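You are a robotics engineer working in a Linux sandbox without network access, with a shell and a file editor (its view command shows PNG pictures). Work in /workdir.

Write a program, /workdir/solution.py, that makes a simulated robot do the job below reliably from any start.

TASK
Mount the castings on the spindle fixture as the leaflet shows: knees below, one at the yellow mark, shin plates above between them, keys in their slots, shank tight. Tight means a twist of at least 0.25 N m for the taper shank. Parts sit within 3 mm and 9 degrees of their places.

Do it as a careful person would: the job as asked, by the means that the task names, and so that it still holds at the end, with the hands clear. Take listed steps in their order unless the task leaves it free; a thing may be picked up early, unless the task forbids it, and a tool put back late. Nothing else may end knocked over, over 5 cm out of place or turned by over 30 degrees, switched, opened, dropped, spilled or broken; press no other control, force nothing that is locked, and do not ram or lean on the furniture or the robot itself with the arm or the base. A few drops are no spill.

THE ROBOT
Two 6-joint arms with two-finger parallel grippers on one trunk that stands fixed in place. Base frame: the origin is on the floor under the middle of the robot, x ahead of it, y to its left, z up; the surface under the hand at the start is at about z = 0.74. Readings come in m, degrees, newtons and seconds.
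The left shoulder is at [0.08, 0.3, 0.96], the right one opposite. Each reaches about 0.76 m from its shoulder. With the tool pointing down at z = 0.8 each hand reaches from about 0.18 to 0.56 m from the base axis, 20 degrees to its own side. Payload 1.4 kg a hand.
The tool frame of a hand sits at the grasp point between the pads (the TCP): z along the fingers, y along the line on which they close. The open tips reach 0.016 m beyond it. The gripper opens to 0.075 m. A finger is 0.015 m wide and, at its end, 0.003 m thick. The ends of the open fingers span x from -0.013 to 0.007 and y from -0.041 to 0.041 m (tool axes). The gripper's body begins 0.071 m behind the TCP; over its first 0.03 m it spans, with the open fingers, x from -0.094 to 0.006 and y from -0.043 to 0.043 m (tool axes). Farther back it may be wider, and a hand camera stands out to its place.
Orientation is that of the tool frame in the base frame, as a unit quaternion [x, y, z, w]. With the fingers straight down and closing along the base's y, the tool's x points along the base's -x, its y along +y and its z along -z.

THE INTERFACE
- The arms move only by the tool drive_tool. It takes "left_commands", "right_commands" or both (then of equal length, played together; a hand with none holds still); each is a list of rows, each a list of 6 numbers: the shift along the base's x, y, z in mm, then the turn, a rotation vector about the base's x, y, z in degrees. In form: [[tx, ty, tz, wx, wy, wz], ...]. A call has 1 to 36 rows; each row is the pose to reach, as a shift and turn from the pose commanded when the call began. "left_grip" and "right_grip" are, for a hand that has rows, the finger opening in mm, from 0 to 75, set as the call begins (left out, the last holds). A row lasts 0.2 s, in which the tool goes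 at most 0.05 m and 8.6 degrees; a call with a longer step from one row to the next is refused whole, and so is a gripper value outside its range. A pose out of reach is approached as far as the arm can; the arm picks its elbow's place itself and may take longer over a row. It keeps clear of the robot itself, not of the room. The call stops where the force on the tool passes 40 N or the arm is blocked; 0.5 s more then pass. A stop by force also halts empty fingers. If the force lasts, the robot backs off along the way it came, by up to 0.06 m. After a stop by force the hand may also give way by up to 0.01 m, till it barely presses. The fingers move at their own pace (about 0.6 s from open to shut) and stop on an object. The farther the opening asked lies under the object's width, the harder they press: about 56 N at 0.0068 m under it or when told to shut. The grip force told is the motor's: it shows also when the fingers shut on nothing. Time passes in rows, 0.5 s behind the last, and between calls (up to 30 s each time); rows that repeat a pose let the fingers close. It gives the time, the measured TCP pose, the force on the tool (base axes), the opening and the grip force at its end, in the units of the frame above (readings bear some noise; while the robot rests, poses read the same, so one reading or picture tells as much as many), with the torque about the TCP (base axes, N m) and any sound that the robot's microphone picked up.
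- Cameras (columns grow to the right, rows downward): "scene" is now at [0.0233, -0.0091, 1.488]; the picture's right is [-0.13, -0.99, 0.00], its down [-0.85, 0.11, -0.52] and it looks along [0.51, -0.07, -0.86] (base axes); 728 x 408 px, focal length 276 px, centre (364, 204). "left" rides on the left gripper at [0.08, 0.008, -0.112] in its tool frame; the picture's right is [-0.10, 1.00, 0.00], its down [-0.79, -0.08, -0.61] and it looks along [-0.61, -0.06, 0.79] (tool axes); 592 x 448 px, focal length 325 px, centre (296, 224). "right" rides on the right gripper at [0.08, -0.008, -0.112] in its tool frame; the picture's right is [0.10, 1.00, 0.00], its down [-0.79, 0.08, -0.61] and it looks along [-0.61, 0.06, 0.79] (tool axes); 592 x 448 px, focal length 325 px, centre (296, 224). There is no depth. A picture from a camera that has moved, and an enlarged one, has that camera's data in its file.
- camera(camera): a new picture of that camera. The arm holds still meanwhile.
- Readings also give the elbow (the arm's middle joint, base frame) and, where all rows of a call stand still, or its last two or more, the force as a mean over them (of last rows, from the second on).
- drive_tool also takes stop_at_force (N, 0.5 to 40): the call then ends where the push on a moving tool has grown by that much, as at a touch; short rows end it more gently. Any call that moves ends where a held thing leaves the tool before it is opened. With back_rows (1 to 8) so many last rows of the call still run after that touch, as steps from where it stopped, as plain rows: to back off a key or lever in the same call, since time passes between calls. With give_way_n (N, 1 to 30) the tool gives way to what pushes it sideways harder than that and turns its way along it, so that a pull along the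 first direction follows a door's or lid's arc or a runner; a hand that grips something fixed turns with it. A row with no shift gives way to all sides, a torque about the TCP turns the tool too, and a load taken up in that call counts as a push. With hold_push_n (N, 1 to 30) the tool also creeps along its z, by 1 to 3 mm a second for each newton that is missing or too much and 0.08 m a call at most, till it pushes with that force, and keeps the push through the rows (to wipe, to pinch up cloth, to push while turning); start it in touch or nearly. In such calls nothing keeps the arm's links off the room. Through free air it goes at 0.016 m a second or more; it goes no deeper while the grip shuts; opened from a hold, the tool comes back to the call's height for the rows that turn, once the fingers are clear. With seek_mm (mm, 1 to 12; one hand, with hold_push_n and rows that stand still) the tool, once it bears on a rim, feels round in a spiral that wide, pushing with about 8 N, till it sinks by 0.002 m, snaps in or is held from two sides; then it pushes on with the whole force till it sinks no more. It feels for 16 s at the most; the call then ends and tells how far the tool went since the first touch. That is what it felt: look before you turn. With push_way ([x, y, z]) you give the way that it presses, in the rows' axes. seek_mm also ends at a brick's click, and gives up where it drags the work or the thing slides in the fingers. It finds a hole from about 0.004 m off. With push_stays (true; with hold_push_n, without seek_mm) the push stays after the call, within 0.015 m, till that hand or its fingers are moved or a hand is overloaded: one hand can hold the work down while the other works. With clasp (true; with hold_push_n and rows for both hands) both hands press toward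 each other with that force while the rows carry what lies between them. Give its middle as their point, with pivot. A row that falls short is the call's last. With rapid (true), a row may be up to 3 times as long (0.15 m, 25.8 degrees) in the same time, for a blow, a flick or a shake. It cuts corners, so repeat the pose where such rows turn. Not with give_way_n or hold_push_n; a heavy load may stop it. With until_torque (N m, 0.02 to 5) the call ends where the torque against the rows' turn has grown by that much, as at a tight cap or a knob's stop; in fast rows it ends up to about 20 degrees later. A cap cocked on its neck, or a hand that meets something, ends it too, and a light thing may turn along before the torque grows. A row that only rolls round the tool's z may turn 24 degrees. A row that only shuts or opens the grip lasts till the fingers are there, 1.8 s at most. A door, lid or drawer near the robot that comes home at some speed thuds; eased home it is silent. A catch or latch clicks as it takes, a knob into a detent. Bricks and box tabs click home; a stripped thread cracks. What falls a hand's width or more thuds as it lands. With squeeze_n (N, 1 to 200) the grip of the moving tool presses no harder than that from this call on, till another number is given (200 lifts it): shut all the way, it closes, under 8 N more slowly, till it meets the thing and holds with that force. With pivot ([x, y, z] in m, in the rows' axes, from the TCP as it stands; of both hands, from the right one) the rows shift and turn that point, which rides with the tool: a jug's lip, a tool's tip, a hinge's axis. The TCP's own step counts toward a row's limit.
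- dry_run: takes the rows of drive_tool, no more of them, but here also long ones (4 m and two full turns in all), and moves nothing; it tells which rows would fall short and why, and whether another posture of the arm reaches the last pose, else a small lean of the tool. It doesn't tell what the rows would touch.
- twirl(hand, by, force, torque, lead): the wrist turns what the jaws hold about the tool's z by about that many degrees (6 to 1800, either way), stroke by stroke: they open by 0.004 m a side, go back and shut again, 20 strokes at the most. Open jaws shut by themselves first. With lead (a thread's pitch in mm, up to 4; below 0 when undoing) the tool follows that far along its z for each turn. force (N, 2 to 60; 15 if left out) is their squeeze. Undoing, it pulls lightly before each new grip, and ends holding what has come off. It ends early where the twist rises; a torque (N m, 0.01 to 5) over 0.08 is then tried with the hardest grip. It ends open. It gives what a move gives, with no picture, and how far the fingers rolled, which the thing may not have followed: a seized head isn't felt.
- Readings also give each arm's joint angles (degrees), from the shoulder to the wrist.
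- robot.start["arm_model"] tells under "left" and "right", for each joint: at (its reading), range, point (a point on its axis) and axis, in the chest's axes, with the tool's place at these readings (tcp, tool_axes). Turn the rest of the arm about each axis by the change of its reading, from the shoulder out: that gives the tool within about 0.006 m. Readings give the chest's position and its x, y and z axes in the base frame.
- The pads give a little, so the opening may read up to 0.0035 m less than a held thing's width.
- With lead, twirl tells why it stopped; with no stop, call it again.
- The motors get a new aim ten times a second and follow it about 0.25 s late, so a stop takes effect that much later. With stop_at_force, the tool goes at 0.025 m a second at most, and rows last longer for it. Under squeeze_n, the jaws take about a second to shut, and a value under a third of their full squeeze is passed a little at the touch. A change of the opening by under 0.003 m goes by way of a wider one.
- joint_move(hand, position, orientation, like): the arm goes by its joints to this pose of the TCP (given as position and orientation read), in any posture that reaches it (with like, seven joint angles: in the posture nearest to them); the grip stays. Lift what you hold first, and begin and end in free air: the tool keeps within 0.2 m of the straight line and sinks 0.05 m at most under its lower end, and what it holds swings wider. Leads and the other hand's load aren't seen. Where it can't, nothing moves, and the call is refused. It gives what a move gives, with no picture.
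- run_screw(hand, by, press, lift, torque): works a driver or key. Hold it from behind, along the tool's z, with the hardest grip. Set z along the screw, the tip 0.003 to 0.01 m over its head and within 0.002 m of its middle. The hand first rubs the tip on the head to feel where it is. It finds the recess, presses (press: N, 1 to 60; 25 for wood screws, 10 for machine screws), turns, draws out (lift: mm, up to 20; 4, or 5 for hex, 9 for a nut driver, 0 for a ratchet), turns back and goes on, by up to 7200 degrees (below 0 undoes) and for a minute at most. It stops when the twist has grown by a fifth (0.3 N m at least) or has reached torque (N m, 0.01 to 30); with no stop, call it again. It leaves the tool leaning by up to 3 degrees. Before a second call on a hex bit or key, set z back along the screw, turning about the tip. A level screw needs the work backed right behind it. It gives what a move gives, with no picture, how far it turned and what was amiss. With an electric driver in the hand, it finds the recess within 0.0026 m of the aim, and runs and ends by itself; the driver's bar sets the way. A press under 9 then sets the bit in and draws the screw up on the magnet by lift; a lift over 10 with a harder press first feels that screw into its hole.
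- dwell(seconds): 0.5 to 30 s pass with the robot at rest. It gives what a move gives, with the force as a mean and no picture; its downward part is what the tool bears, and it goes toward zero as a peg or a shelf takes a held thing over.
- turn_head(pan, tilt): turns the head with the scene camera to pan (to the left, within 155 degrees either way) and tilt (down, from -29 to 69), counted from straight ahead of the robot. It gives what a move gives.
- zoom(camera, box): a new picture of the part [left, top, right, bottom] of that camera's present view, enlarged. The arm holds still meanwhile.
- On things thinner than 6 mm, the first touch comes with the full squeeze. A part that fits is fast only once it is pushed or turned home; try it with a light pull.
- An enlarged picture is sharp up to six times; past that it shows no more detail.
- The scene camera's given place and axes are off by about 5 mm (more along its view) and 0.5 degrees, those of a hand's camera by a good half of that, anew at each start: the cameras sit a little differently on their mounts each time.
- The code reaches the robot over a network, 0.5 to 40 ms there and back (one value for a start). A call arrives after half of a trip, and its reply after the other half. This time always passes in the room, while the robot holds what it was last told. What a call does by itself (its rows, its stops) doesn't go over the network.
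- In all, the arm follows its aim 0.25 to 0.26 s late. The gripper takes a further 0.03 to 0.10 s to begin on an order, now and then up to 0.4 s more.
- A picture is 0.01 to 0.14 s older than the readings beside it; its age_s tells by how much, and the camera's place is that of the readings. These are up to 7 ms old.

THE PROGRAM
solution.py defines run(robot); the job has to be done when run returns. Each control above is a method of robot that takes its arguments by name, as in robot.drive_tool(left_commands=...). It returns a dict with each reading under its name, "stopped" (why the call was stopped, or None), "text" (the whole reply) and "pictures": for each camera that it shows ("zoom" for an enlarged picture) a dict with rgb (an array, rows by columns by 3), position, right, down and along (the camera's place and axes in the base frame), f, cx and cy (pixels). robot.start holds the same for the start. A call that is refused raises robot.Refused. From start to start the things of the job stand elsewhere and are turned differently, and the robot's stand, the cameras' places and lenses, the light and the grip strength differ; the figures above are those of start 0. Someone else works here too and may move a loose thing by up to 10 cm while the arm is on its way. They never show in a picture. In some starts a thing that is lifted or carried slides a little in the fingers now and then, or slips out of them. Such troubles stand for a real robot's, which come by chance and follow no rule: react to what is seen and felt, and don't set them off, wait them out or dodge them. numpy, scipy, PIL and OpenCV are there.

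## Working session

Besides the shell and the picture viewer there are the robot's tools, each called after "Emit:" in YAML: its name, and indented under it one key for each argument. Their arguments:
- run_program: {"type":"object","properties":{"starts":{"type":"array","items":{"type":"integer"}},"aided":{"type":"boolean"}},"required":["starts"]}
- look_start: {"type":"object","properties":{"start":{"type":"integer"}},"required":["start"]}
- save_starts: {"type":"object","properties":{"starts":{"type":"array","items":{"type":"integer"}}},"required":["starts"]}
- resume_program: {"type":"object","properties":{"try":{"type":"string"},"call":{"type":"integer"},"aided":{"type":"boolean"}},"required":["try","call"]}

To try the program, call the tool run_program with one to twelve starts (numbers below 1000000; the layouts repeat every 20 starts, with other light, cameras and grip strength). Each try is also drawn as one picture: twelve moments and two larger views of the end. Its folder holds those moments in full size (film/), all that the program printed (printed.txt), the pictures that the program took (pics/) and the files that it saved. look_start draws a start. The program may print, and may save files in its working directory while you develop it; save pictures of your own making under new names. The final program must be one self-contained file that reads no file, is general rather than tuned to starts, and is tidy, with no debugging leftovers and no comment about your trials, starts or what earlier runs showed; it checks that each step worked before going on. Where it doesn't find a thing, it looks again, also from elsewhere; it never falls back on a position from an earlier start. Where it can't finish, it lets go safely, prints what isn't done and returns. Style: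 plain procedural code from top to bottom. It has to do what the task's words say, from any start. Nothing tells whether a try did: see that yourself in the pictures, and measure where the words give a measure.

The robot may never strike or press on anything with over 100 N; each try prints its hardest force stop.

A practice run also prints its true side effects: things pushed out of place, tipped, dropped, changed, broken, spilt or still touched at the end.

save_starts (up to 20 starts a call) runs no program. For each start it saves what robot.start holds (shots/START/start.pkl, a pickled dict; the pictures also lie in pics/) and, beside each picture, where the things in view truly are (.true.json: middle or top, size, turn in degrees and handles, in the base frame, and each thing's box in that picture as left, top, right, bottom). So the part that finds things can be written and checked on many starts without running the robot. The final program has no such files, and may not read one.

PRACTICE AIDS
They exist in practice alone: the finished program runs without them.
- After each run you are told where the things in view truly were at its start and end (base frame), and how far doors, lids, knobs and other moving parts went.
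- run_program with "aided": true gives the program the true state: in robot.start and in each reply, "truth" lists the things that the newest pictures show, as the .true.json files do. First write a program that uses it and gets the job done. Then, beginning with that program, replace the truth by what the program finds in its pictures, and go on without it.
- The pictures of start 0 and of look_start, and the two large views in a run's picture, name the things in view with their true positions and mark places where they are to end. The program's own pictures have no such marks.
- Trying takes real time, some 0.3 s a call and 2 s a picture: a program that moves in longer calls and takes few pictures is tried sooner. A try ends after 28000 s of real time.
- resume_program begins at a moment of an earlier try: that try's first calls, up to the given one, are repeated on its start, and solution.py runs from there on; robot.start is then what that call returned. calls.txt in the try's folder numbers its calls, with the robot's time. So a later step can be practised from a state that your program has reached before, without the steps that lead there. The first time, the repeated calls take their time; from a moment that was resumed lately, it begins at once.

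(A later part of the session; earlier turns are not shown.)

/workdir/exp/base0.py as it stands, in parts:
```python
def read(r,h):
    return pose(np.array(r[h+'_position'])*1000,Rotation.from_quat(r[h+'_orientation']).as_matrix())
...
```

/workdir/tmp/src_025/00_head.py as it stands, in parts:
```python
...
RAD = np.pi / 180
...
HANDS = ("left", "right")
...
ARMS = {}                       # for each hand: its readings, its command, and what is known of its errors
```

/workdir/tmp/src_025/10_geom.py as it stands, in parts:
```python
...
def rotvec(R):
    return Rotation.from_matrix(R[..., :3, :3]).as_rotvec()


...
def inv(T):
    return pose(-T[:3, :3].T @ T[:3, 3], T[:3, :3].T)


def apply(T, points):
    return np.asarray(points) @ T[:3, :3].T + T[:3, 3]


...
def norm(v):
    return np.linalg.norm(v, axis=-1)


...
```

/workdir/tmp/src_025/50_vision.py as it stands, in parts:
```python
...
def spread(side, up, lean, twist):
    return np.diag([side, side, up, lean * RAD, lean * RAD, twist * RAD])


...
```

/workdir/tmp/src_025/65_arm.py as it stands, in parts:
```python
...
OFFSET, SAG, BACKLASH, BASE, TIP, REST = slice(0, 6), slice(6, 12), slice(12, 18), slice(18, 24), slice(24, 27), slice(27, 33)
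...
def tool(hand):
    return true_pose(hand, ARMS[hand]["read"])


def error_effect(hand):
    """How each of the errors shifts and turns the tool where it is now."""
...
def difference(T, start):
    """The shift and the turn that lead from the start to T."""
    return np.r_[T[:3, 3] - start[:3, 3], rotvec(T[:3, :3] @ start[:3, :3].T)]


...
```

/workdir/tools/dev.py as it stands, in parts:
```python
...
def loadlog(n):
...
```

```bash
cd /workdir; cat tools/b.sh tools/mk.sh tools/s.sh tools/l.sh tools/ed.py tools/v.py exp/devrun.py
```

```text
#!/bin/bash
# b.sh UNTIL MOVES [rundir call] : dev build
cd /workdir; R=None; [ -n "$3" ] && R="('/workdir/runs/$3/state$4.pkl',$4)"
echo "UNTIL,MOVES,RESUME=$1,$2,$R" > tmp/cfg.py; rm -f STOP
tools/mk.sh src/*.py tmp/cfg.py exp/devrun.py $5
#!/bin/bash
# mk.sh file... : concatenates into solution.py
cd /workdir; for f in "$@"; do cat $f; echo; echo; done > solution.py; python3 -m py_compile solution.py
#!/bin/bash
# s.sh run: only the remarkable lines
for d in /workdir/runs/$1*; do echo -n "== $(basename $d)"
awk '$3=="MOVE"{printf "\n%s M%s %s %s %s %s;",$1,$4,$5,$6,$7,$8; next}
$3=="PLACED"{printf " P"; next} $3=="eased"{printf " e"; next} $3=="down"{printf "d"; next} $3=="settled"{printf " "; next}
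$4=="deck" && $5=="yaw"{printf " y%.1f",$6; next} $3=="height"{printf " %.1f",$4; next} $3=="survey" && $4=="[]"{next} $4=="wound"{printf " W%s",$7; next} /torque grew/{next}
($3=="bearings" && $5<0.3 && $5>0)||($3=="travel" && ($NF>0.7 || $(NF-1)>0.4))||($3=="measure" && $5<0.42){printf " [%s %s %s %s %s %s]",$1,$3,$4,$5,$(NF-1),$NF; next}
$3=="watch" && $5=="inf"{printf " [%s nowatch]",$1; next}
$3=="!!"||$3=="survey"||$3=="END"||$3=="NOTE"||!($1 ~ /^[0-9]+$/){printf " {%s}",substr($0,1,130)}' $d/log.txt | sed 's/ P P P P P P/ 6P/; s/ P P P P/ P 3P/' | grep -vE "; *d+( ed*)? P$"; done
#!/bin/bash
# l.sh run [from] [to]: short log
f=$(ls -d /workdir/runs/$1*|head -1)/log.txt
awk -v a=${2:-0} -v b=${3:-99999} '!($1 ~ /^[0-9]+$/) || ($1>=a && $1<=b)' $f | awk '!($3=="bearings" && $5>0.42) && !($3=="travel" && $NF<0.5) && $3!="checkpoint"' | cut -d' ' -f1,3- | sed 's/\[ /[/g; s/\. /  /g; s/  */ /g' | cut -c1-200
def sub(f,a,b):
    import glob
    f=glob.glob('/workdir/src/'+f+'*')[0] if '/' not in f else f
    s=open(f).read(); assert s.count(a)==1,(f,a,s.count(a)); open(f,'w').write(s.replace(a,b))
def fn(f,name,new):
    "replace (or append) a top-level function"
    import glob,re
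    f=glob.glob('/workdir/src/'+f+'*')[0]
    s=open(f).read(); m=re.search(r'^(@.*\n)?def '+name+r'\(.*?(?=\n\n\n|\n*\Z)',s,re.S|re.M) if 0 else re.search(r'^def '+name+r'\(.*?(?=\n\n\n|\n*\Z)',s,re.S|re.M)
    s=s[:m.start()]+new.strip('\n')+s[m.end():] if m else s.rstrip('\n')+'\n\n\n'+new.strip('\n')+'\n'
    open(f,'w').write(re.sub(r'\n{4,}','\n\n\n',s))
# v.py run n[,n..] [crop] [size]: overlays (green = measured part, red = before, cyan = others)
exec(open('/workdir/tools/dev.py').read())
crop=float(sys.argv[3]) if len(sys.argv)>3 else 0; size=int(sys.argv[4]) if len(sys.argv)>4 else 400; ims=[]
if os.path.exists('tmp/a.png'): os.remove('tmp/a.png')
for n in sys.argv[2].split(','):
    o=loadv(sys.argv[1],n); p=o['part']
    for v in o['views']:
        im=v['rgb'][:,:,::-1].copy(); M=np.array([[1.,0,0],[0,1,0]])
        if crop and p:
            q=project(v,apply(p['T'],SHAPES[p['kind']]['corners'])); c=(q.min(0)+q.max(0))/2; s=size/crop/(q.max(0)-q.min(0)).max(); M=np.array([[s,0,size/2-s*c[0]],[0,s,size/2-s*c[1]]])
            im=cv2.warpAffine(im,M,(size,size),flags=cv2.INTER_CUBIC)
        rest=things(apart_from(p)); me=moved(o['D'],things([p])) if p else []
        for th,ot,col in ((rest,me+v['hands'],(255,255,0)),(v['hands'],rest+me,(255,0,255)),(me,rest+v['hands'],(0,255,0))):
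            if th and len(sys.argv)<6:
                for u,w in (project(v,outline(v,th,ot,6000)[0])@M[:,:2].T+M[:,2]).round().astype(int):
                    if 0<=w<im.shape[0] and 0<=u<im.shape[1]: im[w,u]=col
        cv2.putText(im,n,(3,14),0,0.5,(0,255,255),1); ims.append(im)
sheet(ims,4 if crop else 2)
# development wrapper: logs, checkpoints, resume
import pickle, time as _time, traceback, os
np.set_printoptions(precision=1,suppress=True,linewidth=170)
class Halt(Exception): pass
class Rec:
    def __init__(s,robot,n):
        s.r=robot; s.start=robot.start; s.Refused=robot.Refused; s.f=open('log.pkl','wb'); s.n=n; s.t=robot.start.get('time_s',0); s.put('start',{},robot.start,0); s.last=robot.start; s.truth=None
    def put(s,name,kw,out,dt):
        o=dict(out); o['pictures']={k:{a:b for a,b in v.items() if a!='rgb'} for k,v in out.get('pictures',{}).items()}
        pickle.dump((s.n,name,kw,o,dt),s.f); s.f.flush()
    def __getattr__(s,name):
        def call(**kw):
            t=_time.time(); s.n+=1; out=getattr(s.r,name)(**kw); s.put(name,kw,out,_time.time()-t); s.t=out.get('time_s',s.t)
            if 'left_position' in out: s.last=out
            if out.get('truth'): s.truth=out['truth']
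            if out['stopped'] or 'out of reach' in out['text'] or 'ound' in out['text']: log('!!',name,str(out['stopped'])[:80],[l for l in out['text'].split('\n') if not l.startswith(('left','right','chest','time','head','stop'))])
            return out
        return call
_R=[None]; _LOG=open('log.txt','w'); _N=[0]
def _draw(v,th,others,crop,size=300):
    P,W=outline(v,th,others,1500); px=project(v,P); im=np.clip(v['rgb'][:,:,::-1],0,255).astype('u1')
    if crop is not None:
        q=project(v,crop); c=(q.min(0)+q.max(0))/2; h=(q.max(0)-q.min(0)).max()/2*1.6; s=size/2/h
        im=cv2.warpAffine(im,np.array([[s,0,size/2-s*c[0]],[0,s,size/2-s*c[1]]]),(size,size),flags=cv2.INTER_CUBIC); px=(px-c)*s+size/2
    im=im.copy()
    for u,w in px.round().astype(int):
        if 0<=w<im.shape[0] and 0<=u<im.shape[1]: im[w,u]=(0,255,0)
    return im
def log(*a,views=None,part=None,D=np.eye(4)):
    tag=''
    if views:
        _N[0]+=1; tag=' #%d'%_N[0]
        pickle.dump(dict(views=[dict(v,rgb=cv2.imencode('.jpg',np.clip(v['rgb'],0,255).astype('u1'),[1,97])[1],levels={},hands=[([k for k,s in enumerate((*FINGERS,PALM,CAMERA)) if s is h[0]][0],h[1]) for h in v['hands']]) for v in views],
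            parts=[dict(kind=p['kind'],T=p['T'],mounted=p.get('mounted')) for p in PARTS],part=[k for k,p in enumerate(PARTS) if p is part],D=D),open('v%d.pkl'%_N[0],'wb'))
    line=' '.join(str(round(float(x),2)) if isinstance(x,(float,np.floating)) else ' '.join(str(x).split()) for x in a)
    print(_R[0].n,'%.0f'%_R[0].t,line+tag,file=_LOG,flush=True)
def checkpoint(robot):
    for h in HANDS: ARMS[h]['lens']['levels']={}
    pickle.dump((PARTS,CLUTTER,ARMS,STACK,robot.start),open('state%d.pkl'%robot.n,'wb')); log('checkpoint')
    _N.append(0)
    if sum(map(bool,STACK))>=UNTIL or len(_N)>MOVES+1 or os.path.exists('/workdir/STOP'): raise Halt
_run,_prepare=run,prepare
def prepare(robot):
    if not RESUME: return _prepare(robot)
    P,C,A,S,robot.start=pickle.load(open(RESUME[0],'rb')); PARTS[:]=P; CLUTTER[:]=C; ARMS.update(A); STACK[:len(S)]=S
    for k in DECKS:
        if STACK[k]: c=STACK[k]['T']@symmetries('deck'); STACK[k]['T']=c[nearest(c,site_for(k)['T'])]
    return True
def run(robot):
    _R[0]=Rec(robot,RESUME[1] if RESUME else 0); t=_time.time()
    try: _run(_R[0])
    except Halt: pass
    except Exception: log(traceback.format_exc()); print(traceback.format_exc()[-900:])
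    log('END',sum(map(bool,STACK)),'real',_time.time()-t,'cpu',_time.process_time()); print('stack',sum(map(bool,STACK)))
```

```bash
cd /workdir; for s in 34 32; do echo == $s; grep -E "grip|stroke|wound|height|!!" runs/025_start$s/log.txt | tail -n 26 | cut -d' ' -f1,3- | sed 's/\[ /[/g; s/  */ /g' | cut -c1-170; done
```

```text
== 34
612 stroke 38.8 [-2. 2. -3.5 0.5 0.2 -0.9] [-0.06, -0.16, 0.0] [-10.1, 1.4, -0.1]
614 height 177.25
616 grip 39.5 [-0.2 0.8 -2.1 0.4 0.5 -0.1]
617 stroke 39.6 [-0.5 -1. -2.4 0.2 -0.7 -0.6] [-0.24, -0.2, -0.01] [-1.7, 0.9, 0.6]
619 height 176.61
621 grip 39.7 [0.1 1. -3.3 0.4 0.4 -0. ]
622 stroke 39.7 [-1.2 -0.7 -5.4 0.2 -0.2 -0.9] [-0.27, -0.13, -0.02] [-4.3, 1.7, -0.1]
624 height 176.11
626 grip 39.3 [-0. 0.9 -2. 0.4 0.4 0. ]
627 !! drive_tool stopped in row 14 (left hand): the torque grew by the amount asked; the commande []
627 stroke 38.5 [-5.4 -4. -1.7 0.3 -0.4 48.4] [0.26, 0.29, -0.22] [3.2, -1.4, 2.5]
628 NOTE wound [0.2, -0.17, 0.48]
630 height 175.67
634 grip 38.9 [-1.4 -0. -0.6 0.2 0.2 -0.2]
635 stroke 39.4 [0.2 -0.4 -1.2 -0.1 -1.2 1.7] [0.04, -0.2, 0.64] [-4.8, 3.0, -0.3]
637 height 175.96
641 grip 39.4 [0. 1.1 -1.9 0.3 -0.3 -0.1]
642 !! drive_tool stopped in row 3 (left hand): the torque grew by the amount asked; the commanded []
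642 stroke 39.4 [-9.4 -12.1 -2.1 1. 0.5 135.5] [0.02, 0.12, -0.42] [-2.7, 8.8, 1.2]
643 NOTE wound [0.42, 0.26, 0.37]
645 height 176.2
649 grip 53.2 [-1.3 0.5 -6.1 0.6 0.6 -0.3]
650 !! drive_tool stopped in row 7 (left hand): the torque grew by the amount asked; the commanded []
650 stroke 53.2 [-0.3 -4.4 -6.4 0.4 0.9 34.2] [-0.07, -0.06, -0.23] [-3.2, 6.5, 0.4]
651 NOTE wound [0.26, 0.03, 0.16]
653 height 176.63
== 32
677 height 179.38
679 grip 38.8 [0.1 0.5 0.1 0.2 0. 0.1]
680 stroke 38.7 [-0.7 -0.2 -0.3 0.7 -0.2 -0.8] [-0.18, -0.35, 0.08] [-8.1, 0.5, -3.1]
682 height 178.58
684 grip 39.4 [-0.2 0.5 -0.4 0. -0. 0. ]
685 stroke 39.4 [-0.9 -0.4 -0.6 0.8 -0.3 -0.4] [-0.12, -0.33, 0.1] [-9.0, 1.9, -2.8]
687 height 177.97
689 grip 39.5 [0.9 1.2 -0. 0.1 -0. -0.1]
690 stroke 39.5 [-1.1 -1.1 -0.4 0.4 -0.4 -0.7] [0.0, -0.29, 0.02] [-9.0, 1.1, -1.9]
692 height 177.32
694 grip 39.2 [0.1 0.8 -0.4 -0. -0.1 0.1]
695 stroke 39.2 [-1.1 -0.4 -0.8 0.9 -0.3 -0.3] [-0.15, -0.25, 0.09] [-6.7, 1.4, -2.6]
697 height 176.66
699 grip 39.3 [-0. 0.2 -0.7 0.3 0.1 0.2]
700 stroke 39.4 [-1. 0.1 -0.7 0.9 -0.3 -0.3] [-0.04, -0.34, 0.12] [-8.4, -0.1, -0.1]
702 height 176.14
704 grip 39.1 [0.7 1.3 -2.1 0.3 -0. 0.4]
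705 !! drive_tool stopped in row 4 (left hand): the torque grew by the amount asked; the commanded []
705 stroke 38.6 [-5.5 -9.4 -3.6 -0.2 -0. 130. ] [0.03, -0.29, -0.11] [-2.0, 2.7, -0.2]
706 NOTE wound [0.32, 0.37, 0.63]
708 height 176.58
712 grip 39.5 [-1. -0.4 5. 0.1 -0. -0. ]
713 !! drive_tool stopped in row 4 (left hand): the torque grew by the amount asked; the commanded []
713 stroke 39.2 [1.1 -3.7 4.1 -0.2 0.1 32.6] [-0.3, -0.16, -0.41] [-6.8, 9.2, 0.8]
714 NOTE wound [0.25, 0.11, 0.51]
716 height 176.07
```

```bash
cd /workdir; ls runs/025_start34 | grep -v -E '^(v[0-9]+|state[0-9]+)\.pkl'; cat runs/025_start34/printed.txt; tail -n 5 runs/025_start34/calls.txt | cut -c1-250; df -h . | tail -1; du -sh runs
```

```text
calls.txt
film
film.png
log.pkl
log.txt
pics
printed.txt
solution.py
stack 18
656 1202.8 s drive_tool
657 1202.8 s zoom
658 1202.8 s zoom
659 1208.8 s drive_tool
660 1213.8 s drive_tool
/dev/vda        252G  3.7G   78G   5% /
2.3G	runs
```

```bash
cd /workdir; sed -n 1,60p tools/dev.py | cut -c1-220; cat > tmp/t1.py <<'E'
exec(open('/workdir/tools/dev.py').read())
for run,a,b in (('025_start34',620,655),('025_start32',703,717)):
    L=loadlog(run)
    for n,name,kw,o,dt in L:
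        if a<=n<=b and name=='drive_tool' and 'left_commands' in kw:
            print(n,len(kw['left_commands']),np.round(kw['left_commands'][-1],1),kw.get('left_grip'),np.round(np.array(o['left_position'])*1000,1),o['left_moment'],bool(o['stopped']))
            if n==627: print(o['stopped'])
E
timeout 100 python3 tmp/t1.py
```

```text
import os
os.environ['OPENBLAS_NUM_THREADS']='1'
import glob,pickle,sys,os,time
os.chdir('/workdir')
for f in sorted(glob.glob('src/*.py')): exec(compile(open(f).read(),f,'exec'))
np.set_printoptions(precision=2,suppress=True,linewidth=170)
def rundir(n): return glob.glob(f'runs/{n:03d}_*')[0] if isinstance(n,int) else glob.glob('runs/%03d_start%d'%n)[0]
def loadlog(n):
    d=rundir(n); f=open(d+'/log.pkl','rb'); L=[]
    try:
        while 1: L.append(pickle.load(f))
    except Exception: pass
    files=sorted([x for x in glob.glob(d+'/pics/*.png')],key=lambda x:int(os.path.basename(x).split('_')[0]))
    first=int(os.path.basename(files[0]).split('_')[0]) if L[0][3]['pictures'] else -1
    for k,p in L[0][3]['pictures'].items(): p['file']=d+f'/pics/{first:03d}_{k}.png'
    files=[x for x in files if int(os.path.basename(x).split('_')[0])!=first]
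    for e in L[1:]:
        for k,p in e[3]['pictures'].items(): p['file']=files.pop(0) if files else None
    return L
def mkview(p):
    return dict(rgb=cv2.imread(p['file'])[:,:,::-1].copy() if 'rgb' not in p else p['rgb'],f=p['f'],centre=np.array([p['cx'],p['cy']])-0.5,levels={},hands=[],
       T=pose(np.array(p['position'])*1000,Rotation.from_matrix(np.array([p['right'],p['down'],p['along']]).T).as_matrix()))
def rd(r,h): return pose(np.array(r[h+'_position'])*1000,Rotation.from_quat(r[h+'_orientation']).as_matrix())
def views(n):
    V={}
    for k,name,kw,r,dt in loadlog(n):
        if 'left_position' in r: state=r; hist=(hist if k else [])+[r]
        for c,p in r['pictures'].items():
            v=mkview(p); v['reply']=r; v['state']=state; v['hist']=hist; v['call']=k; v['cam']=kw.get('camera',c); i=int(os.path.basename(p['file']).split('_')[0]); V[i if k else c]=v
    return V
def draw(v,things,others=(),crop=None,size=440,col=(0,255,0),text=None):
    P,W=outline(v,things,others,3000); px=project(v,P); im=v['rgb'][:,:,::-1]
    if crop and len(px):
        c=(px.min(0)+px.max(0))/2; h=(px.max(0)-px.min(0)).max()/2*crop; s=size/2/h
        im=cv2.warpAffine(im,np.array([[s,0,size/2-s*c[0]],[0,s,size/2-s*c[1]]]),(size,size),flags=cv2.INTER_CUBIC); px=(px-c)*s+size/2
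    im=im.copy()
    for u,w in px.round().astype(int):
        if 0<=w<im.shape[0] and 0<=u<im.shape[1]: im[w,u]=col
    if text: cv2.putText(im,text,(3,14),0,0.5,(0,255,255),1)
    return im
def sheet(ims,cols,out='tmp/a.png'):
    H=max(i.shape[0] for i in ims);W=max(i.shape[1] for i in ims);cols=min(cols,len(ims));rows=(len(ims)+cols-1)//cols
    M=np.zeros((rows*H,cols*W,3),np.uint8)
    for k,i in enumerate(ims): M[(k//cols)*H:(k//cols)*H+i.shape[0],(k%cols)*W:(k%cols)*W+i.shape[1]]=i
    cv2.imwrite(out,M)
def back(v,px,z):
    d=v['T'][:3,:3]@np.r_[(np.array(px)-v['centre'])/v['f'],1]; o=v['T'][:3,3]; return o+d*(z-o[2])/d[2]
def mosaic(n):
    V=views(n); T=[V[i] for i in V if isinstance(i,int)][1:7]
    return dict(T[0],rgb=np.vstack([np.hstack([t['rgb'] for t in T[k:k+3]]) for k in (0,3)]),levels={}),T
SURV=[(9,s) for s in range(12)]+[(10,s) for s in (13,15,16,17)]
def mosaic(n):
    V=views(n); return stitched([V[i] for i in V if isinstance(i,int)][1:7])
def yaw(T): return np.arctan2(T[1,0],T[0,0])/RAD
def desc(p): return '(%.0f,%.0f,%.0f y%.0f t%.0f)%.2f'%(*middle(p),yaw(p['T']),np.arccos(min(p['T'][2,2],1))/RAD,p.get('score',0))
cv2.setNumThreads(1)
VERB=[0]
def log(*a,**k):
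    if VERB[0]: print(*[round(x,2) if isinstance(x,float) else x for x in a])
def loadv(d,n):Traceback (most recent call last):
  File "/workdir/tmp/t1.py", line 3, in <module>
    L=loadlog(run)
  File "<string>", line 9, in loadlog
  File "<string>", line 7, in rundir
TypeError: %d format: a real number is required, not str
```

```bash
cd /workdir; sed -i "s/('025_start34',620,655),('025_start32',703,717)/((25,34),620,655),((25,32),703,717)/" tmp/t1.py; timeout 100 python3 tmp/t1.py
```

```text
620 21 [ -8.   -7.2   5.1   2.6  -4.4 140.1] None [493.9  -2.1 938.2] [0.04, -0.02, -0.02] False
621 1 [0. 0. 0. 0. 0. 0.] 0.0 [494.8  -2.8 937. ] [-0.04, 0.1, 0.02] False
622 21 [   8.1    6.8   -5.7   -2.4    4.3 -140.2] None [501.4   3.6 928.6] [-0.27, -0.13, -0.02] False
623 1 [0. 0. 0. 0. 0. 0.] 68.0 [502.2   3.1 931. ] [0.06, -0.02, -0.02] False
625 21 [ -8.1  -6.7   5.1   2.5  -4.3 140.2] None [494.   -2.1 936.9] [-0.04, 0.04, 0.01] False
626 1 [0. 0. 0. 0. 0. 0.] 0.0 [494.7  -2.8 937.8] [-0.13, 0.1, -0.02] False
627 21 [   8.     6.8   -5.7   -2.7    4.4 -140.1] None [500.7   2.2 930.2] [0.26, 0.29, -0.22] True
stopped in row 14 (left hand): the torque grew by the amount asked; the commanded pose is now the measured one
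628 3 [ 2.7  0.4 -2.6  0.2  0.2 -6.6] None [501.6   3.2 929.9] [0.2, -0.17, 0.48] False
629 1 [0. 0. 0. 0. 0. 0.] 68.0 [503.1   3.4 929.2] [-0.02, 0.01, 0.11] False
631 15 [-8.4 -5.8  7.9  1.5 -3.6 97. ] None [496.2   1.1 936.4] [0.04, -0.05, -0.01] False
632 2 [-1.4 -5.9 11.  -1.4 -1.2 -0.7] None [494.3  -5.3 945.9] [-0.08, -0.06, 0.02] False
633 2 [ 0.5  2.8 -5.7  0.8  0.8 -0.1] None [494.   -4.7 938.9] [-0.03, 0.0, 0.0] False
634 1 [0. 0. 0. 0. 0. 0.] 0.0 [493.4  -3.4 938.9] [-0.25, -0.33, -0.18] False
635 16 [ -0.6   7.3  -4.5  -0.3   1.  -34.3] None [495.    1.9 933.9] [0.04, -0.2, 0.64] False
636 1 [0. 0. 0. 0. 0. 0.] 68.0 [495.    1.6 933.8] [0.02, -0.02, 0.07] False
638 7 [ 0.7 -6.5 -2.5  1.1 -0.7 34.6] None [494.6  -2.7 934.8] [-0.07, 0.05, -0.05] False
639 2 [-0.8 -2.6 12.4 -1.3 -1.2 -0.1] None [495.4  -5.7 943.3] [0.0, 0.03, -0.02] False
640 2 [-0.1  2.1 -3.8  0.6  0.5 -0.3] None [494.4  -3.3 936. ] [-0.05, -0.02, 0.03] False
641 1 [0. 0. 0. 0. 0. 0.] 0.0 [494.9  -2.4 938. ] [0.29, 0.12, 0.25] False
642 21 [  10.     7.6  -13.6    0.1    2.8 -140. ] None [494.7  -2.  937.2] [0.02, 0.12, -0.42] True
643 6 [-2.1  2.1  0.2 -0.1  0.2 -6.8] None [495.7  -0.1 936.1] [0.42, 0.26, 0.37] False
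644 1 [0. 0. 0. 0. 0. 0.] 68.0 [493.7   0.8 936. ] [-0.03, -0.05, 0.01] False
646 3 [ 0.9 -4.6 -2.8  1.  -1.  10.2] None [494.8  -0.9 937.5] [0.08, 0.0, 0.0] False
647 2 [-3.8 -2.8 -5.1 -0.3  1.8 -0.4] None [490.7  -4.9 933.2] [0.01, -0.07, 0.0] False
648 2 [ 5.   4.5  5.7 -0.1 -0.1  0.2] None [494.2  -2.4 934.9] [0.03, 0.02, 0.02] False
649 1 [0. 0. 0. 0. 0. 0.] 0.0 [494.5  -1.7 933.9] [-0.02, -0.21, 0.0] False
650 19 [  2.1   4.9   4.6  -1.2  -0.6 -34.8] None [494.1  -2.  933.7] [-0.07, -0.06, -0.23] True
651 7 [ 0.6  1.1  2.2 -0.4  1.3 -7. ] None [496.6   0.3 933.4] [0.26, 0.03, 0.16] False
652 1 [0. 0. 0. 0. 0. 0.] 68.0 [495.5  -0.5 933.7] [0.02, 0.0, 0.0] False
654 6 [ 1.6  1.3 38.   1.1  1.8 -0.8] None [496.8   1.9 976.9] [0.03, -0.01, 0.08] False
655 23 [ -36.7  229.8    6.2   -3.8    2.6 -106.9] 75.0 [460.9 230.9 979.5] [0.06, 0.04, 0.0] False
703 21 [ -0.7 -13.7  -4.7   1.6   4.1 145.2] None [497.2  45.  936.2] [-0.01, 0.03, -0.04] False
704 1 [0. 0. 0. 0. 0. 0.] 0.0 [497.   46.2 933.7] [-0.05, 0.06, -0.01] False
705 21 [   0.7   13.8    4.2   -1.6   -4.1 -145.2] None [498.5  47.5 933.9] [0.03, -0.29, -0.11] True
706 3 [ 2.7 -2.9  8.  -0.5 -0.5 -6.5] None [498.3  46.9 935.3] [0.32, 0.37, 0.63] False
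707 1 [0. 0. 0. 0. 0. 0.] 68.0 [500.2  47.7 936.5] [0.02, -0.05, 0.07] False
709 5 [-4.  -1.1 -4.1  1.   1.3 21.6] None [497.3  44.4 940.7] [-0.05, 0.01, -0.02] False
710 2 [-0.8 -3.1  3.9 -0.9 -0.8 -0.6] None [497.3  42.2 941.3] [0.04, 0.03, -0.03] False
711 2 [ 1.   1.9 -0.  -0.1  0.  -0.3] None [497.7  43.6 939.3] [0.04, 0.0, -0.03] False
712 1 [0. 0. 0. 0. 0. 0.] 0.0 [495.3  44.7 941.7] [-0.22, -0.35, -0.06] False
713 9 [ -1.9   3.2   2.5   0.4  -1.9 -35.6] None [496.1  45.7 941.4] [-0.3, -0.16, -0.41] True
714 3 [ 1.2 -1.   5.  -0.9 -0.8 -6.8] None [496.4  46.7 942. ] [0.25, 0.11, 0.51] False
715 1 [0. 0. 0. 0. 0. 0.] 68.0 [496.7  46.2 941.8] [0.0, -0.04, 0.06] False
717 6 [ 1.1  1.3 38.2  0.2  0.3  0.8] None [497.8  47.3 986.7] [-0.02, -0.04, -0.04] False
```

```bash
cd /workdir; grep -E "bearings|mount|MOVE|measure|NOTE" runs/025_start38/log.txt | head -n 22 | cut -d' ' -f1,3- | sed 's/\[ /[/g; s/  */ /g' | cut -c1-150; tools/s.sh 025 | cut -c1-420
```

```text
0 mount left 0.66 [-4.4 4.2 2.5]
0 mount right 0.66 [-2.2 -0. 3.4]
11 bearings left 0.71 [14.4 -18.3 25.5] [-2.9 -3.1 1.2] reach 122.32
11 bearings left 0.61 [0.5 -1.4 -1.8] [0.3 -0.2 0. ] reach 142.6
13 bearings left 0.1 [10.4 -7.2 12.3] [-1. -0.7 0.3] reach 23.64
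13 bearings left 0.09 [9.7 16.8 -3.5] [1.3 -0.7 0.5] reach 27.45
15 bearings left 0.63 [-9.5 12.6 -12.8] [0.4 0.2 0.4] reach 43.68
18 bearings right 0.74 [5.4 12.9 3.3] [-0. -2.7 2.1] reach 122.26
18 bearings right 0.61 [1.4 -0.6 -1.4] [-0.5 0.1 -0.2] reach 133.14
20 bearings right 0.69 [0.1 1.2 2.4] [0.8 -0.2 -0.1] reach 21.73
20 bearings right 0.67 [1.1 0.2 -1.9] [-0.2 -0. -0.1] reach 24.3
22 bearings right 0.61 [0.8 -1.7 1.2] [-0.2 -0.3 -0.1] reach 15.4
23 MOVE 0 deck r goal 2.25 17.8 [613.7 -541.9 751.1] tilt 45.0
25 bearings right 0.12 [5.9 2.1 8.9] [-0.1 -2.3 0. ] reach 16.75
25 measure deck 0.13 [4.8 -0.2 3.9] [0.4 -0.4 0.3] #2
25 NOTE failed
32 MOVE 0 deck r goal 4.28 17.8 [595.2 -301.5 751. ] tilt 45.0
34 bearings right 0.67 [-1.3 0.7 -0.3] [-0.4 -0.2 0.1] reach 11.19
34 measure deck 0.71 [0.3 0.2 -0.2] [-0.2 0.3 0. ] #4
42 bearings left 0.55 [-1. 1.3 -2. ] [0.3 -0.1 0.1] reach 8.76
42 bearings right 0.61 [1.4 -1.7 1.9] [0.3 0.2 0.1] reach 7.8
42 measure deck 0.63 [-1.3 -0.1 -0.8] [0.1 -0.1 -0.1] #5
== 025_start32
23 M0 deck l goal 2.67; dddd edddddd ed e P
224 M6 knee l goal 0.1; {230 452 !! drive_tool stopped in row 7 (left hand): the held thing left the tool; the commanded pose i []} {230 452 NOTE failed} P P P {242 469 survey [('knee', 1)] #39} {251 481 NOTE hunt knee [563.5 563. 773. ] 0.61 [588.8 586.8 773.8] -0.95 #40}
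251 M6 knee l>r goal 8.54; ddd y-0.0 P 3P
296 M7 spacer l stop 7.13; [298 measure spacer 0.36 -3.7] #53] {298 595 NOTE failed}
503 M14 shin l goal 0.08; {510 965 !! drive_tool stopped in row 12 (left hand): the held thing left the tool; the commanded pose ['heard: thud']} {510 965 NOTE failed} 6P {522 981 survey [('shin', 1)] #93} {531 996 NOTE hunt shin [541.5 308.5 762. ] 0.7 [549.1 307.8 770.5] -1.0 #94}
531 M14 shin l>r goal 8.38; dddd e y-0.0 6P P
622 M17 shank l goal 0.0; dd ed e P {652 1231 NOTE stroke left 30 50.0 -0.77} 181.3 180.7 180.0 179.4 178.6 178.0 177.3 176.7 176.1 W0.63] 176.6 W0.51] 176.1 6P {723 1393 END 18 real 2138.67 cpu 220.74}
== 025_start34
103 M3 bush l goal 0.28; [105 measure bush 0.04 7.3] #14] {105 202 NOTE failed}
232 M6 knee l goal 0.16; dd y-0.2 P 3P
345 M10 bush r goal 0.3; [345 travel right [311.4 1.05 1.13] d e P
464 M14 shin l goal 0.19; d ed y2.7 y1.7 y-0.1 6P P
547 M17 shank l goal 0.0; dd e P {572 1027 NOTE stroke left 29 57.5 -0.84} 181.2 180.4 179.8 179.2 178.5 177.9 177.2 176.6 176.1 W0.48] 175.7 176.0 W0.37] 176.2 W0.16] 176.6 6P {660 1214 END 18 real 1935.94 cpu 143.83}
== 025_start38 [13 bearings left 0.1 reach 23.64] [13 bearings left 0.09 reach 27.45]
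23 M0 deck r goal 2.25; [25 bearings right 0.12 reach 16.75] [25 measure deck 0.13 0.3] #2] {25 55 NOTE failed}
115 M3 bush r goal 0.26; [126 bearings left 0.28 reach 8.16] d ed ed P
218 M5 knee r goal 2.3; [231 bearings left 0.28 reach 6.99] [231 measure bush 0.24 0.9] #34] {232 424 NOTE aside True 0.94} [238 bearings left 0.24 reach 7.21] [238 measure bush 0.38 1.1] #35] {239 445 NOTE aside False 0.0}d [248 measure knee 0.05 2.1] #37] [258 measure knee 0.03 -4.2] #38] P {258 480 NOTE failed} P P P {270 499 survey [('knee', 1)] #42} {279 515 NOTE hunt knee [376.4 250. 773. ] 0.62 [386.6 257.3 77
320 M6 knee l>r goal 8.14; dddd y-2.1 y-2.0 y-1.3 y-0.3 P 3P P
383 M4 knee r goal 3.21; ddd y0.6 P 3P
610 M14 shin l goal 1.13; {621 1118 NOTE swung [ 3. 0.7 -10.9] 8.6 20.87} dd y-1.6 y0.5 6P P
683 M17 shank l goal 0.0; d ed ed ed e P {714 1273 NOTE stroke right 31 40.0 -0.64} 182.3 181.7 180.9 180.2 179.5 178.8 178.1 177.5 176.9 W0.42] 176.8 W0.2] 176.9 6P {781 1444 END 18 real 2167.4 cpu 156.74}
== 025_start39
23 M0 deck r goal 1.7; ddddddddd ed ed e P
211 M6 knee l goal 0.14; dd y0.3 P 3P
352 M11 bush l goal 0.49; d ed e P
382 M12 shin l goal 2.54; d ed ed P {406 725 NOTE failed}
450 M14 shin r goal 0.21; ddd y-1.1 y-0.3 6P P
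525 M17 shank r goal 0.01; dd e P {551 950 NOTE stroke right 31 50.0 -0.77} 181.6 180.7 180.2 179.4 178.7 177.8 177.3 176.7 W0.77] 176.5 W0.47] 176.6 6P {614 1101 END 18 real 1762.29 cpu 100.83}
```

```bash
cd /workdir; sed -n 60,80p tools/dev.py | cut -c1-250; cat tmp/cal.py | cut -c1-250; echo ------; cat tmp/cal2.py | cut -c1-250
```

```text
def loadv(d,n):
    d=sorted(glob.glob('runs/'+d.rstrip('/')+'*'))[0]; o=pickle.load(open(f'{d}/v{n}.pkl','rb'))
    for v in o['views']: v['rgb']=cv2.imdecode(v['rgb'],1); v['hands']=[((*FINGERS,PALM,CAMERA)[k],T) for k,T in v['hands']]
    PARTS[:]=o['parts']; o['part']=PARTS[o['part'][0]] if o['part'] else None
    return o
exec(open('/workdir/tools/dev.py').read())
from multiprocessing import Pool
def f(s):
    d='025_start%d'%s; L=loadlog((25,s)); reads={}; play={h:np.zeros(6) for h in HANDS}; prev=None
    for n,name,kw,o,dt in L:
        if 'left_position' in o:
            cur={h:rd(o,h) for h in HANDS}
            if prev:
                for h in HANDS: play[h]=np.clip(play[h]-(inverse(h,cur[h])[0]-inverse(h,prev[h])[0])/(0.3*RAD),-1,1)
            prev=cur
        reads[n]=(cur,dict(play))
    A=pickle.load(open(f'runs/{d}/state23.pkl','rb'))[2]; out=[]; done=set()
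    for l in open(f'runs/{d}/log.txt'):
        w=l.split()
        if len(w)>3 and w[2]=='measure' and w[0] not in done:
            done.add(w[0]); o=loadv(d,w[-1][1:])
            if len(o['views'])>2: continue
            for v in o['views']:
                h=HANDS[int(np.argmin([norm((v['hands'][k][1]@A[HANDS[k//3]]['mount'])[:3,3]-v['T'][:3,3]) for k in (2,5)]))]
                lm=[p for p in PARTS if p['mounted']]; ot=things(apart_from(*lm))
                if len(outline(v,things(lm),ot+v['hands'],700)[0])<300: continue
                c=v['T'][:3,3]; cc=PARTS[0]['T'][:3,3]+60*Z
                D,share,firm=align([v],things(lm),spread(4,4,1.5,1.5),ot,cc,(2.6,1.3,0.6,0.3,0.3))
                if share>0.48: out.append(dict(h=h,read=reads[int(w[0])][0][h],play=reads[int(w[0])][1][h],tool=inv(D)@v['T']@inv(A[h]['mount']),firm=firm,centre=cc,n=int(w[0])))
    pickle.dump(out,open(f'tmp/cal{s}.pkl','wb')); return len(out)
print(Pool(2).map(f,(32,34,38,39)))
------
exec(open('/workdir/tools/dev.py').read())
from scipy.optimize import least_squares
np.set_printoptions(precision=1)
# extras: name -> (link index after which, 6-vector unit, sigma)
EX={}
for li,ln in enumerate(('root','j1','j2','j3','j4','j5','j6','tool')):
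    for k,a in enumerate(('x','y','z','rx','ry','rz')): EX[ln+'.'+a]=(li,np.eye(6)[k]*(3 if k<3 else 0.5*RAD))
def model(o,e):
    h=o['h']; q=o['q']+e[OFFSET]+e[SAG]*o['tq']+e[BACKLASH]*o['play']
    return about(ROOT[h],e[BASE])@forward(h,q)@pose(e[TIP])
def res(o,T):
    D=T@inv(o['tool']); return np.r_[apply(D,o['centre'])-o['centre'],cv2.Rodrigues(D[:3,:3])[0].ravel()]
sets=[]
for s in (32,34,38,39):
    O=pickle.load(open(f'tmp/cal{s}.pkl','rb'))
    for h in HANDS:
        os_=[]
        for o in O:
            if o['h']==h and not(os_ and norm(difference(o['read'],os_[-1]['read'])[:3])<3): os_.append(o)
        for o in os_:
            o['q']=inverse(h,o['read'])[0]; o['tq']=joint_terms(h,o['q'])[1]
            o['W']=np.linalg.cholesky(np.linalg.inv(np.linalg.inv(o['firm'])+spread(.6,.6,.15,.15)**2)).T
        sp=ERROR_SPREAD[:27]
        r=least_squares(lambda x:np.r_[np.concatenate([o['W']@res(o,model(o,x*sp)) for o in os_]),x],np.zeros(27),max_nfev=6)
        cols={}
        for name,(li,u) in EX.items():
            c=[]
            for o in os_:
                F=([pose(ROOT[h])]+links(h,o['q']))[li]; w=F[:3,:3]@u[3:]
                c.append(o['W']@np.r_[F[:3,:3]@u[:3]+np.cross(w,o['centre']-F[:3,3]),w])
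            cols[name]=np.concatenate(c)
        for j,a in enumerate(('rz','ry','ry','ry','rx','rz')):
            base=cols['j%d.%s'%(j+1,a)]; qq=np.repeat([o['q'][j] for o in os_],6)
            cols['gain%d'%(j+1)]=base*(qq-qq.mean())*2; cols['sq%d'%(j+1)]=base*(qq-qq.mean())**2*2
        raw=np.array([res(o,model(o,r.x*sp)) for o in os_])
        print(s,h,len(os_),'chi2/n %.2f'%(2*r.cost/len(os_)/6),'rms',raw.std(0)/(1,1,1,RAD,RAD,RAD),'base',r.x[18:24])
        sets.append((r.fun,r.jac,cols))
pickle.dump(sets,open('tmp/sets.pkl','wb'))
def fit(names):
    tot=0; xs=[]
    for f,J,cols in sets:
        C=np.array([np.r_[cols[n],np.zeros(27)] for n in names]).T
        A=np.block([[J,C],[np.zeros((len(names),27)),np.eye(len(names))]]); b=np.r_[f,np.zeros(len(names))]
        x=np.linalg.lstsq(A,-b,rcond=None)[0]; tot+=((A@x+b)**2).sum(); xs.append(x[27:])
    return tot,np.array(xs)
names=[]; print(sum((f**2).sum() for f,_,_ in sets))
for _ in range(6):
    sc=sorted((fit(names+[n])[0],n) for n in sets[0][2] if n not in names); names.append(sc[0][1]); print([(round(a),b) for a,b in sc[:5]])
for n,x in zip(names,fit(names)[1].T): print(n,x)
```

```bash
cd /workdir; cat > tmp/cal3.py <<'E'
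exec(open('/workdir/tools/dev.py').read())
np.set_printoptions(precision=1)
S0=ERROR_SPREAD.copy()
def runf(sp,show=False,q=1e-5):
    global ERROR_SPREAD
    ERROR_SPREAD=sp; E=[]; Rr=[]
    for s in (32,34,38,39):
        O=pickle.load(open(f'tmp/cal{s}.pkl','rb'))
        for h in HANDS:
            arm=ARMS[h]=dict(error=np.zeros(33),doubt=np.diag(sp**2),read=np.eye(4),play=np.zeros(6)); k=0; es=[]
            for o in O:
                if o['h']!=h: continue
                step=difference(o['read'],arm['read']); 
                if norm(step[:3])<3: continue
                keep=np.ones(33); keep[REST]=0.5*np.exp(-norm(step[:3])/100)
                arm['error']*=keep; arm['doubt']=arm['doubt']*np.outer(keep,keep)+np.diag((1-keep**2+5*q)*sp**2)
                arm.update(read=o['read'],play=o['play'])
                for it in range(2 if k<2 else 1):
                    A=error_effect(h); A[:3]+=np.cross(A[3:].T,o['centre']-tool(h)[:3,3]).T; S=A@arm['doubt']@A.T
                    D=tool(h)@inv(o['tool']); z=np.r_[apply(D,o['centre'])-o['centre'],rotvec(D)]
                    if k>=3: es.append(norm(z[:3])); Rr.append(norm(z[:3])/np.sqrt(np.trace(S[:3,:3])))
                    change=np.linalg.solve(o['firm']+np.linalg.inv(S),o['firm']@z)
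                    arm['error']=arm['error']-arm['doubt']@A.T@np.linalg.solve(S,change)
                firm=np.linalg.solve(np.eye(6)+o['firm']@(S+spread(.2,.2,.1,.1)**2),o['firm'])
                arm['doubt']=arm['doubt']-arm['doubt']@A.T@(firm+firm.T)/2@A@arm['doubt']; k+=1
            E+=es
            if show: e=arm['error']; print(s,h,e[OFFSET]/RAD,e[SAG]/RAD,e[18:21],e[21:24]/RAD,e[TIP],'max %.1f'%max(es))
    E=np.array(E); print('rms %.2f p95 %.1f max %.1f ratio rms %.2f max %.1f'%(np.sqrt((E**2).mean()),np.percentile(E,95),E.max(),np.sqrt(np.mean(np.square(Rr))),max(Rr)))
runf(S0,True)
S1=S0.copy(); S1[18:24]=[10,8,4,.4*RAD,.7*RAD,0]; runf(S1,True)
S2=S1.copy(); S2[REST]*=1.4; runf(S2)
S3=S2.copy(); S3[SAG]*=1.5; S3[OFFSET]*=1.3; runf(S3)
S4=S2.copy(); S4[TIP]*=2; runf(S4)
S5=S2.copy(); S5[BACKLASH]*=2; runf(S5)
runf(S2,q=1e-4); runf(S2,q=0)
E
timeout 300 python3 tmp/cal3.py
```

```text
32 left [-0.4  0.6 -0.1  0.1  0.9 -5.4] [ 0.   0.   0.1  0.1 -0.2  0.1] [ 7.  -2.4 -3.8] [-0.  -0.9  0. ] [ 0.9 -0.6 -2.1] max 5.0
32 right [ 0.   0.1 -0.2  2.5 -1.9  2.2] [0.  0.  0.1 0.3 1.5 0. ] [21.4 -3.1 -2.3] [-0.2 -0.4  0. ] [2.  1.2 0.8] max 5.4
34 left [-0.1  0.3 -0.5 -1.4 -1.5  1.8] [0.  0.  0.1 0.2 0.6 0. ] [-4.7  4.1 -1.3] [ 0.2 -0.5  0. ] [ 1.6  0.  -0.5] max 7.0
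34 right [-0.5  1.  -0.3 -0.5  0.7 -2.6] [ 0.   0.   0.   0.4 -0.6  0. ] [-5.2  1.5 -1.2] [ 0.2 -0.5  0. ] [ 1.4  1.5 -0.8] max 8.8
38 left [-0.1  0.6 -1.   4.3 -0.9 -1.8] [0.  0.  0.  0.4 1.2 0. ] [18.2 -4.4 -4.3] [ 0.  -0.4  0. ] [ 1.  -0.2  0.1] max 8.8
38 right [-0.3 -0.   0.1  2.  -0.5  1.6] [ 0.   0.   0.   0.1 -0.8  0. ] [12.2 -7.1 -5.1] [-0.4 -0.8  0. ] [ 0.6 -0.3 -2.7] max 5.6
39 left [ 0.7 -0.2 -0.2  0.7  1.3  0.4] [0.  0.  0.  0.3 1.4 0. ] [12.6  2.  -3.1] [ 0.  -0.4  0. ] [ 1.2  0.  -1.6] max 4.2
39 right [ 0.1  0.3 -0.2  3.3  0.7  2.8] [0.  0.  0.  0.4 0.8 0. ] [20.2 -1.4 -4. ] [-0.2 -0.7  0. ] [2.2 0.9 0.4] max 8.4
rms 2.56 p95 4.7 max 8.8 ratio rms 1.24 max 5.2
32 left [-0.4  0.8 -0.2  0.2  0.9 -5.4] [0.  0.  0.1 0.1 0.2 0.1] [ 7.  -2.3 -4.7] [-0.2 -1.3  0. ] [ 0.6 -0.5 -2.1] max 4.9
32 right [ 0.1  0.1 -0.1  2.6 -1.9  2.3] [0.  0.  0.  0.3 1.8 0. ] [22.  -3.3 -3.7] [-0.1 -0.7  0. ] [1.6 1.1 0.5] max 4.9
34 left [-0.   0.5 -0.4 -1.4 -1.5  1.9] [0.  0.  0.  0.2 1.  0. ] [-4.4  4.1 -2.1] [ 0.1 -0.9  0. ] [ 1.4  0.1 -0.5] max 7.2
34 right [-0.4  1.2 -0.2 -0.5  0.7 -2.5] [ 0.   0.   0.   0.5  0.1 -0. ] [-4.8  1.4 -2.7] [ 0.5 -1.1  0. ] [ 0.9  1.3 -0.8] max 8.8
38 left [-0.1  0.6 -1.   4.3 -0.9 -1.8] [0.  0.  0.  0.5 1.3 0. ] [18.7 -4.2 -6.1] [-0.  -0.5  0. ] [ 0.2 -0.2 -0.5] max 7.2
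38 right [-0.3  0.2  0.1  2.1 -0.5  1.6] [ 0.   0.1  0.   0.1 -0.5  0. ] [12.3 -7.3 -5.9] [-0.4 -1.1  0. ] [ 0.4 -0.3 -2.8] max 5.5
39 left [ 0.7 -0.2 -0.1  0.8  1.3  0.4] [0.  0.  0.  0.3 1.6 0. ] [12.7  1.9 -4.6] [-0.1 -0.5  0. ] [ 0.7  0.2 -2.1] max 4.3
39 right [ 0.1  0.6 -0.3  3.4  0.7  2.9] [0.  0.  0.  0.4 1.3 0. ] [20.3 -1.6 -5.7] [-0.  -1.2  0. ] [ 1.5  0.9 -0. ] max 8.3
rms 2.50 p95 4.6 max 8.8 ratio rms 1.21 max 5.2
rms 2.50 p95 4.6 max 8.9 ratio rms 0.92 max 4.0
rms 2.55 p95 4.7 max 8.9 ratio rms 0.91 max 4.0
rms 2.52 p95 4.6 max 8.9 ratio rms 0.92 max 4.0
rms 2.54 p95 4.6 max 8.7 ratio rms 0.92 max 3.9
rms 2.58 p95 4.6 max 8.9 ratio rms 0.84 max 3.6
rms 2.49 p95 4.6 max 8.9 ratio rms 0.95 max 4.1
```

```bash
cd /workdir; tools/l.sh 025_start39 384 425; echo; tools/l.sh 025_start32 296 312;  echo; tools/l.sh 025_start34 345 350
```

```text
384 measure shin 0.75 [0.8 -1.1 0.5] [-0.1 -0.3 -1 ] #58
385 pick off [0.2 -1 1.5]
386 width 57.8 59.0 [0.1 -0.9 1.5]
387 lifted shin [-0.1 0.1 1.2] [-0.1 -0.1 -0.3 0.4 0 -0.1]
388 watch right 2.97 11.26
393 bearings left 0.35 [-1.4 4.1 -0.4] [1 -0.3 1.7] reach 4.81
393 deck 0.53 -0.61 0.11
393 bearings left 0.4 [0.2 0 -0.4] [0 -0 0.1] reach 2.32
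393 measure bush 0.57 [-0 1.2 -0.5] [0.4 0.2 -0.2] #59
393 measure shin 0.57 [-0.7 0.5 -1.1] [1.4 -1 4.8] #60
393 off [1.7 -5.2 36.7 -0.6 -1.1 3.2] [-0 0 -1.1 0.7 0.2 0.2]
396 settled [0.6 0.5 26.9 -0.2 -0.1 0.1]
397 down 18.9 [2.8 -1 23.1 -0.4 -0.6 -0.1]
398 eased [0.5 -1.9 21.7 0.2 -0 0 ]
399 down 15.74 [4.6 -3.3 21.9 -0.9 -1.6 0.5]
400 eased [-3.6 -0.2 3 0.6 1.8 -0.5]
401 down -2.5 [0.4 -4.2 0.2 -0.4 -0.5 0.2]
406 bearings left 0.38 [-0.2 6.3 1.7] [0.4 -0 0.1] reach 4.38
406 bearings right 0.39 [0.3 -0.7 0.1] [-0 0.1 -0 ] reach 1.98
406 deck 0.38 -0.91 0.82
406 bearings left 0.35 [-0 0.3 -0.1] [-0 -0.2 -0 ] reach 2.26
406 measure shin 0.47 [-0.4 -5.5 1.7] [-0.2 0.8 -2.3] #61
406 PLACED shin [-0.7 -5.6 1.7] [-0.2 0.8 -2.3]
406 NOTE failed
406 MOVE 12 shin r goal 0.07 59.0 [577.6 -102.5 896.1] tilt 35.74
409 deck 0.59 0.51 0.71
409 measure shin 0.61 [-0.8 1.8 -0.2] [0.2 0.1 1.1] #62
411 pick off [-0.1 0.6 2 ]
412 width 57.9 59.0 [-0.2 0.7 2.9]
413 lifted shin [-0.4 0.6 2.3] [-0.1 -0.3 -0.3 0.2 -0.4 -0.3]
414 watch left 3.31 11.16
418 deck 0.5 -0.63 0.36
418 measure bush 0.61 [-0.9 -0.5 0.8] [-0.1 -0.1 -0.3] #63
418 measure shin 0.54 [1.1 -1.3 -3.2] [-3.6 -1.1 -2.2] #64
418 off [1.9 1.6 32.8 -4 -1.1 -0.5] [0 -0 -0.4 0.1 0.1 0 ]
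420 settled [0.1 -0.7 26.9 -0 -0.1 -0.1]
421 down 18.85 [1.7 -0.5 21.9 -0.1 -0.5 0.2]
422 eased [-2.8 -3.7 8.7 -1 1.4 -0.4]
423 down 2 [0.2 -1.4 0.9 -0.1 0.3 -0 ]

296 measure knee 0.63 [-1.8 -1.5 0.2] [-0.6 -3.9 -0.6] #50
296 PLACED knee [0.4 -1.8 0.3] [-0.6 -3.9 -0.6]
296 measure knee 0.62 [0.8 0.6 0.4] [-1.3 -0.6 0.7] #51
296 PLACED knee [1.1 -0.2 0.4] [-1.3 -0.6 0.7]
296 measure knee 0.6 [2 -0.9 0.3] [3.2 1.8 -0.9] #52
296 PLACED knee [1 1 0.4] [3.2 1.8 -0.9]
296 MOVE 7 spacer l stop 7.13 28 [604.3 118.7 772.3] tilt 25.0
298 bearings left 0.42 [-1.5 -0.1 1.2] [-0.6 0.4 -0.1] reach 4.47
298 measure spacer 0.36 [2.2 -2 -0 ] [0 0.1 -3.7] #53
298 NOTE failed
306 survey [] #54
306 MOVE 7 spacer l stop 8.73 28 [603.2 118.9 772.7] tilt 25.0
308 measure spacer 0.64 [-1.2 0.4 0 ] [0.5 0.2 4.7] #55
311 pick off [0.6 -0.7 0.4]
312 width 25.5 28 [-0.1 -0.9 1.5]

345 deck 0.68 0.36 -0.24
345 measure bush 0.69 [-0.6 0.5 0.4] [0.4 -0.3 -0.4] #54
345 PLACED bush [-0.5 0.6 0.4] [0.4 -0.3 -0.4]
345 MOVE 10 bush r goal 0.3 19 [316.4 278 757.3] tilt 55.26
345 travel right [311.4 274.1 815.7] lack 1.05 1.13
348 measure bush 0.68 [0.1 -0 -0 ] [0.1 -0.5 -1.6] #55
```

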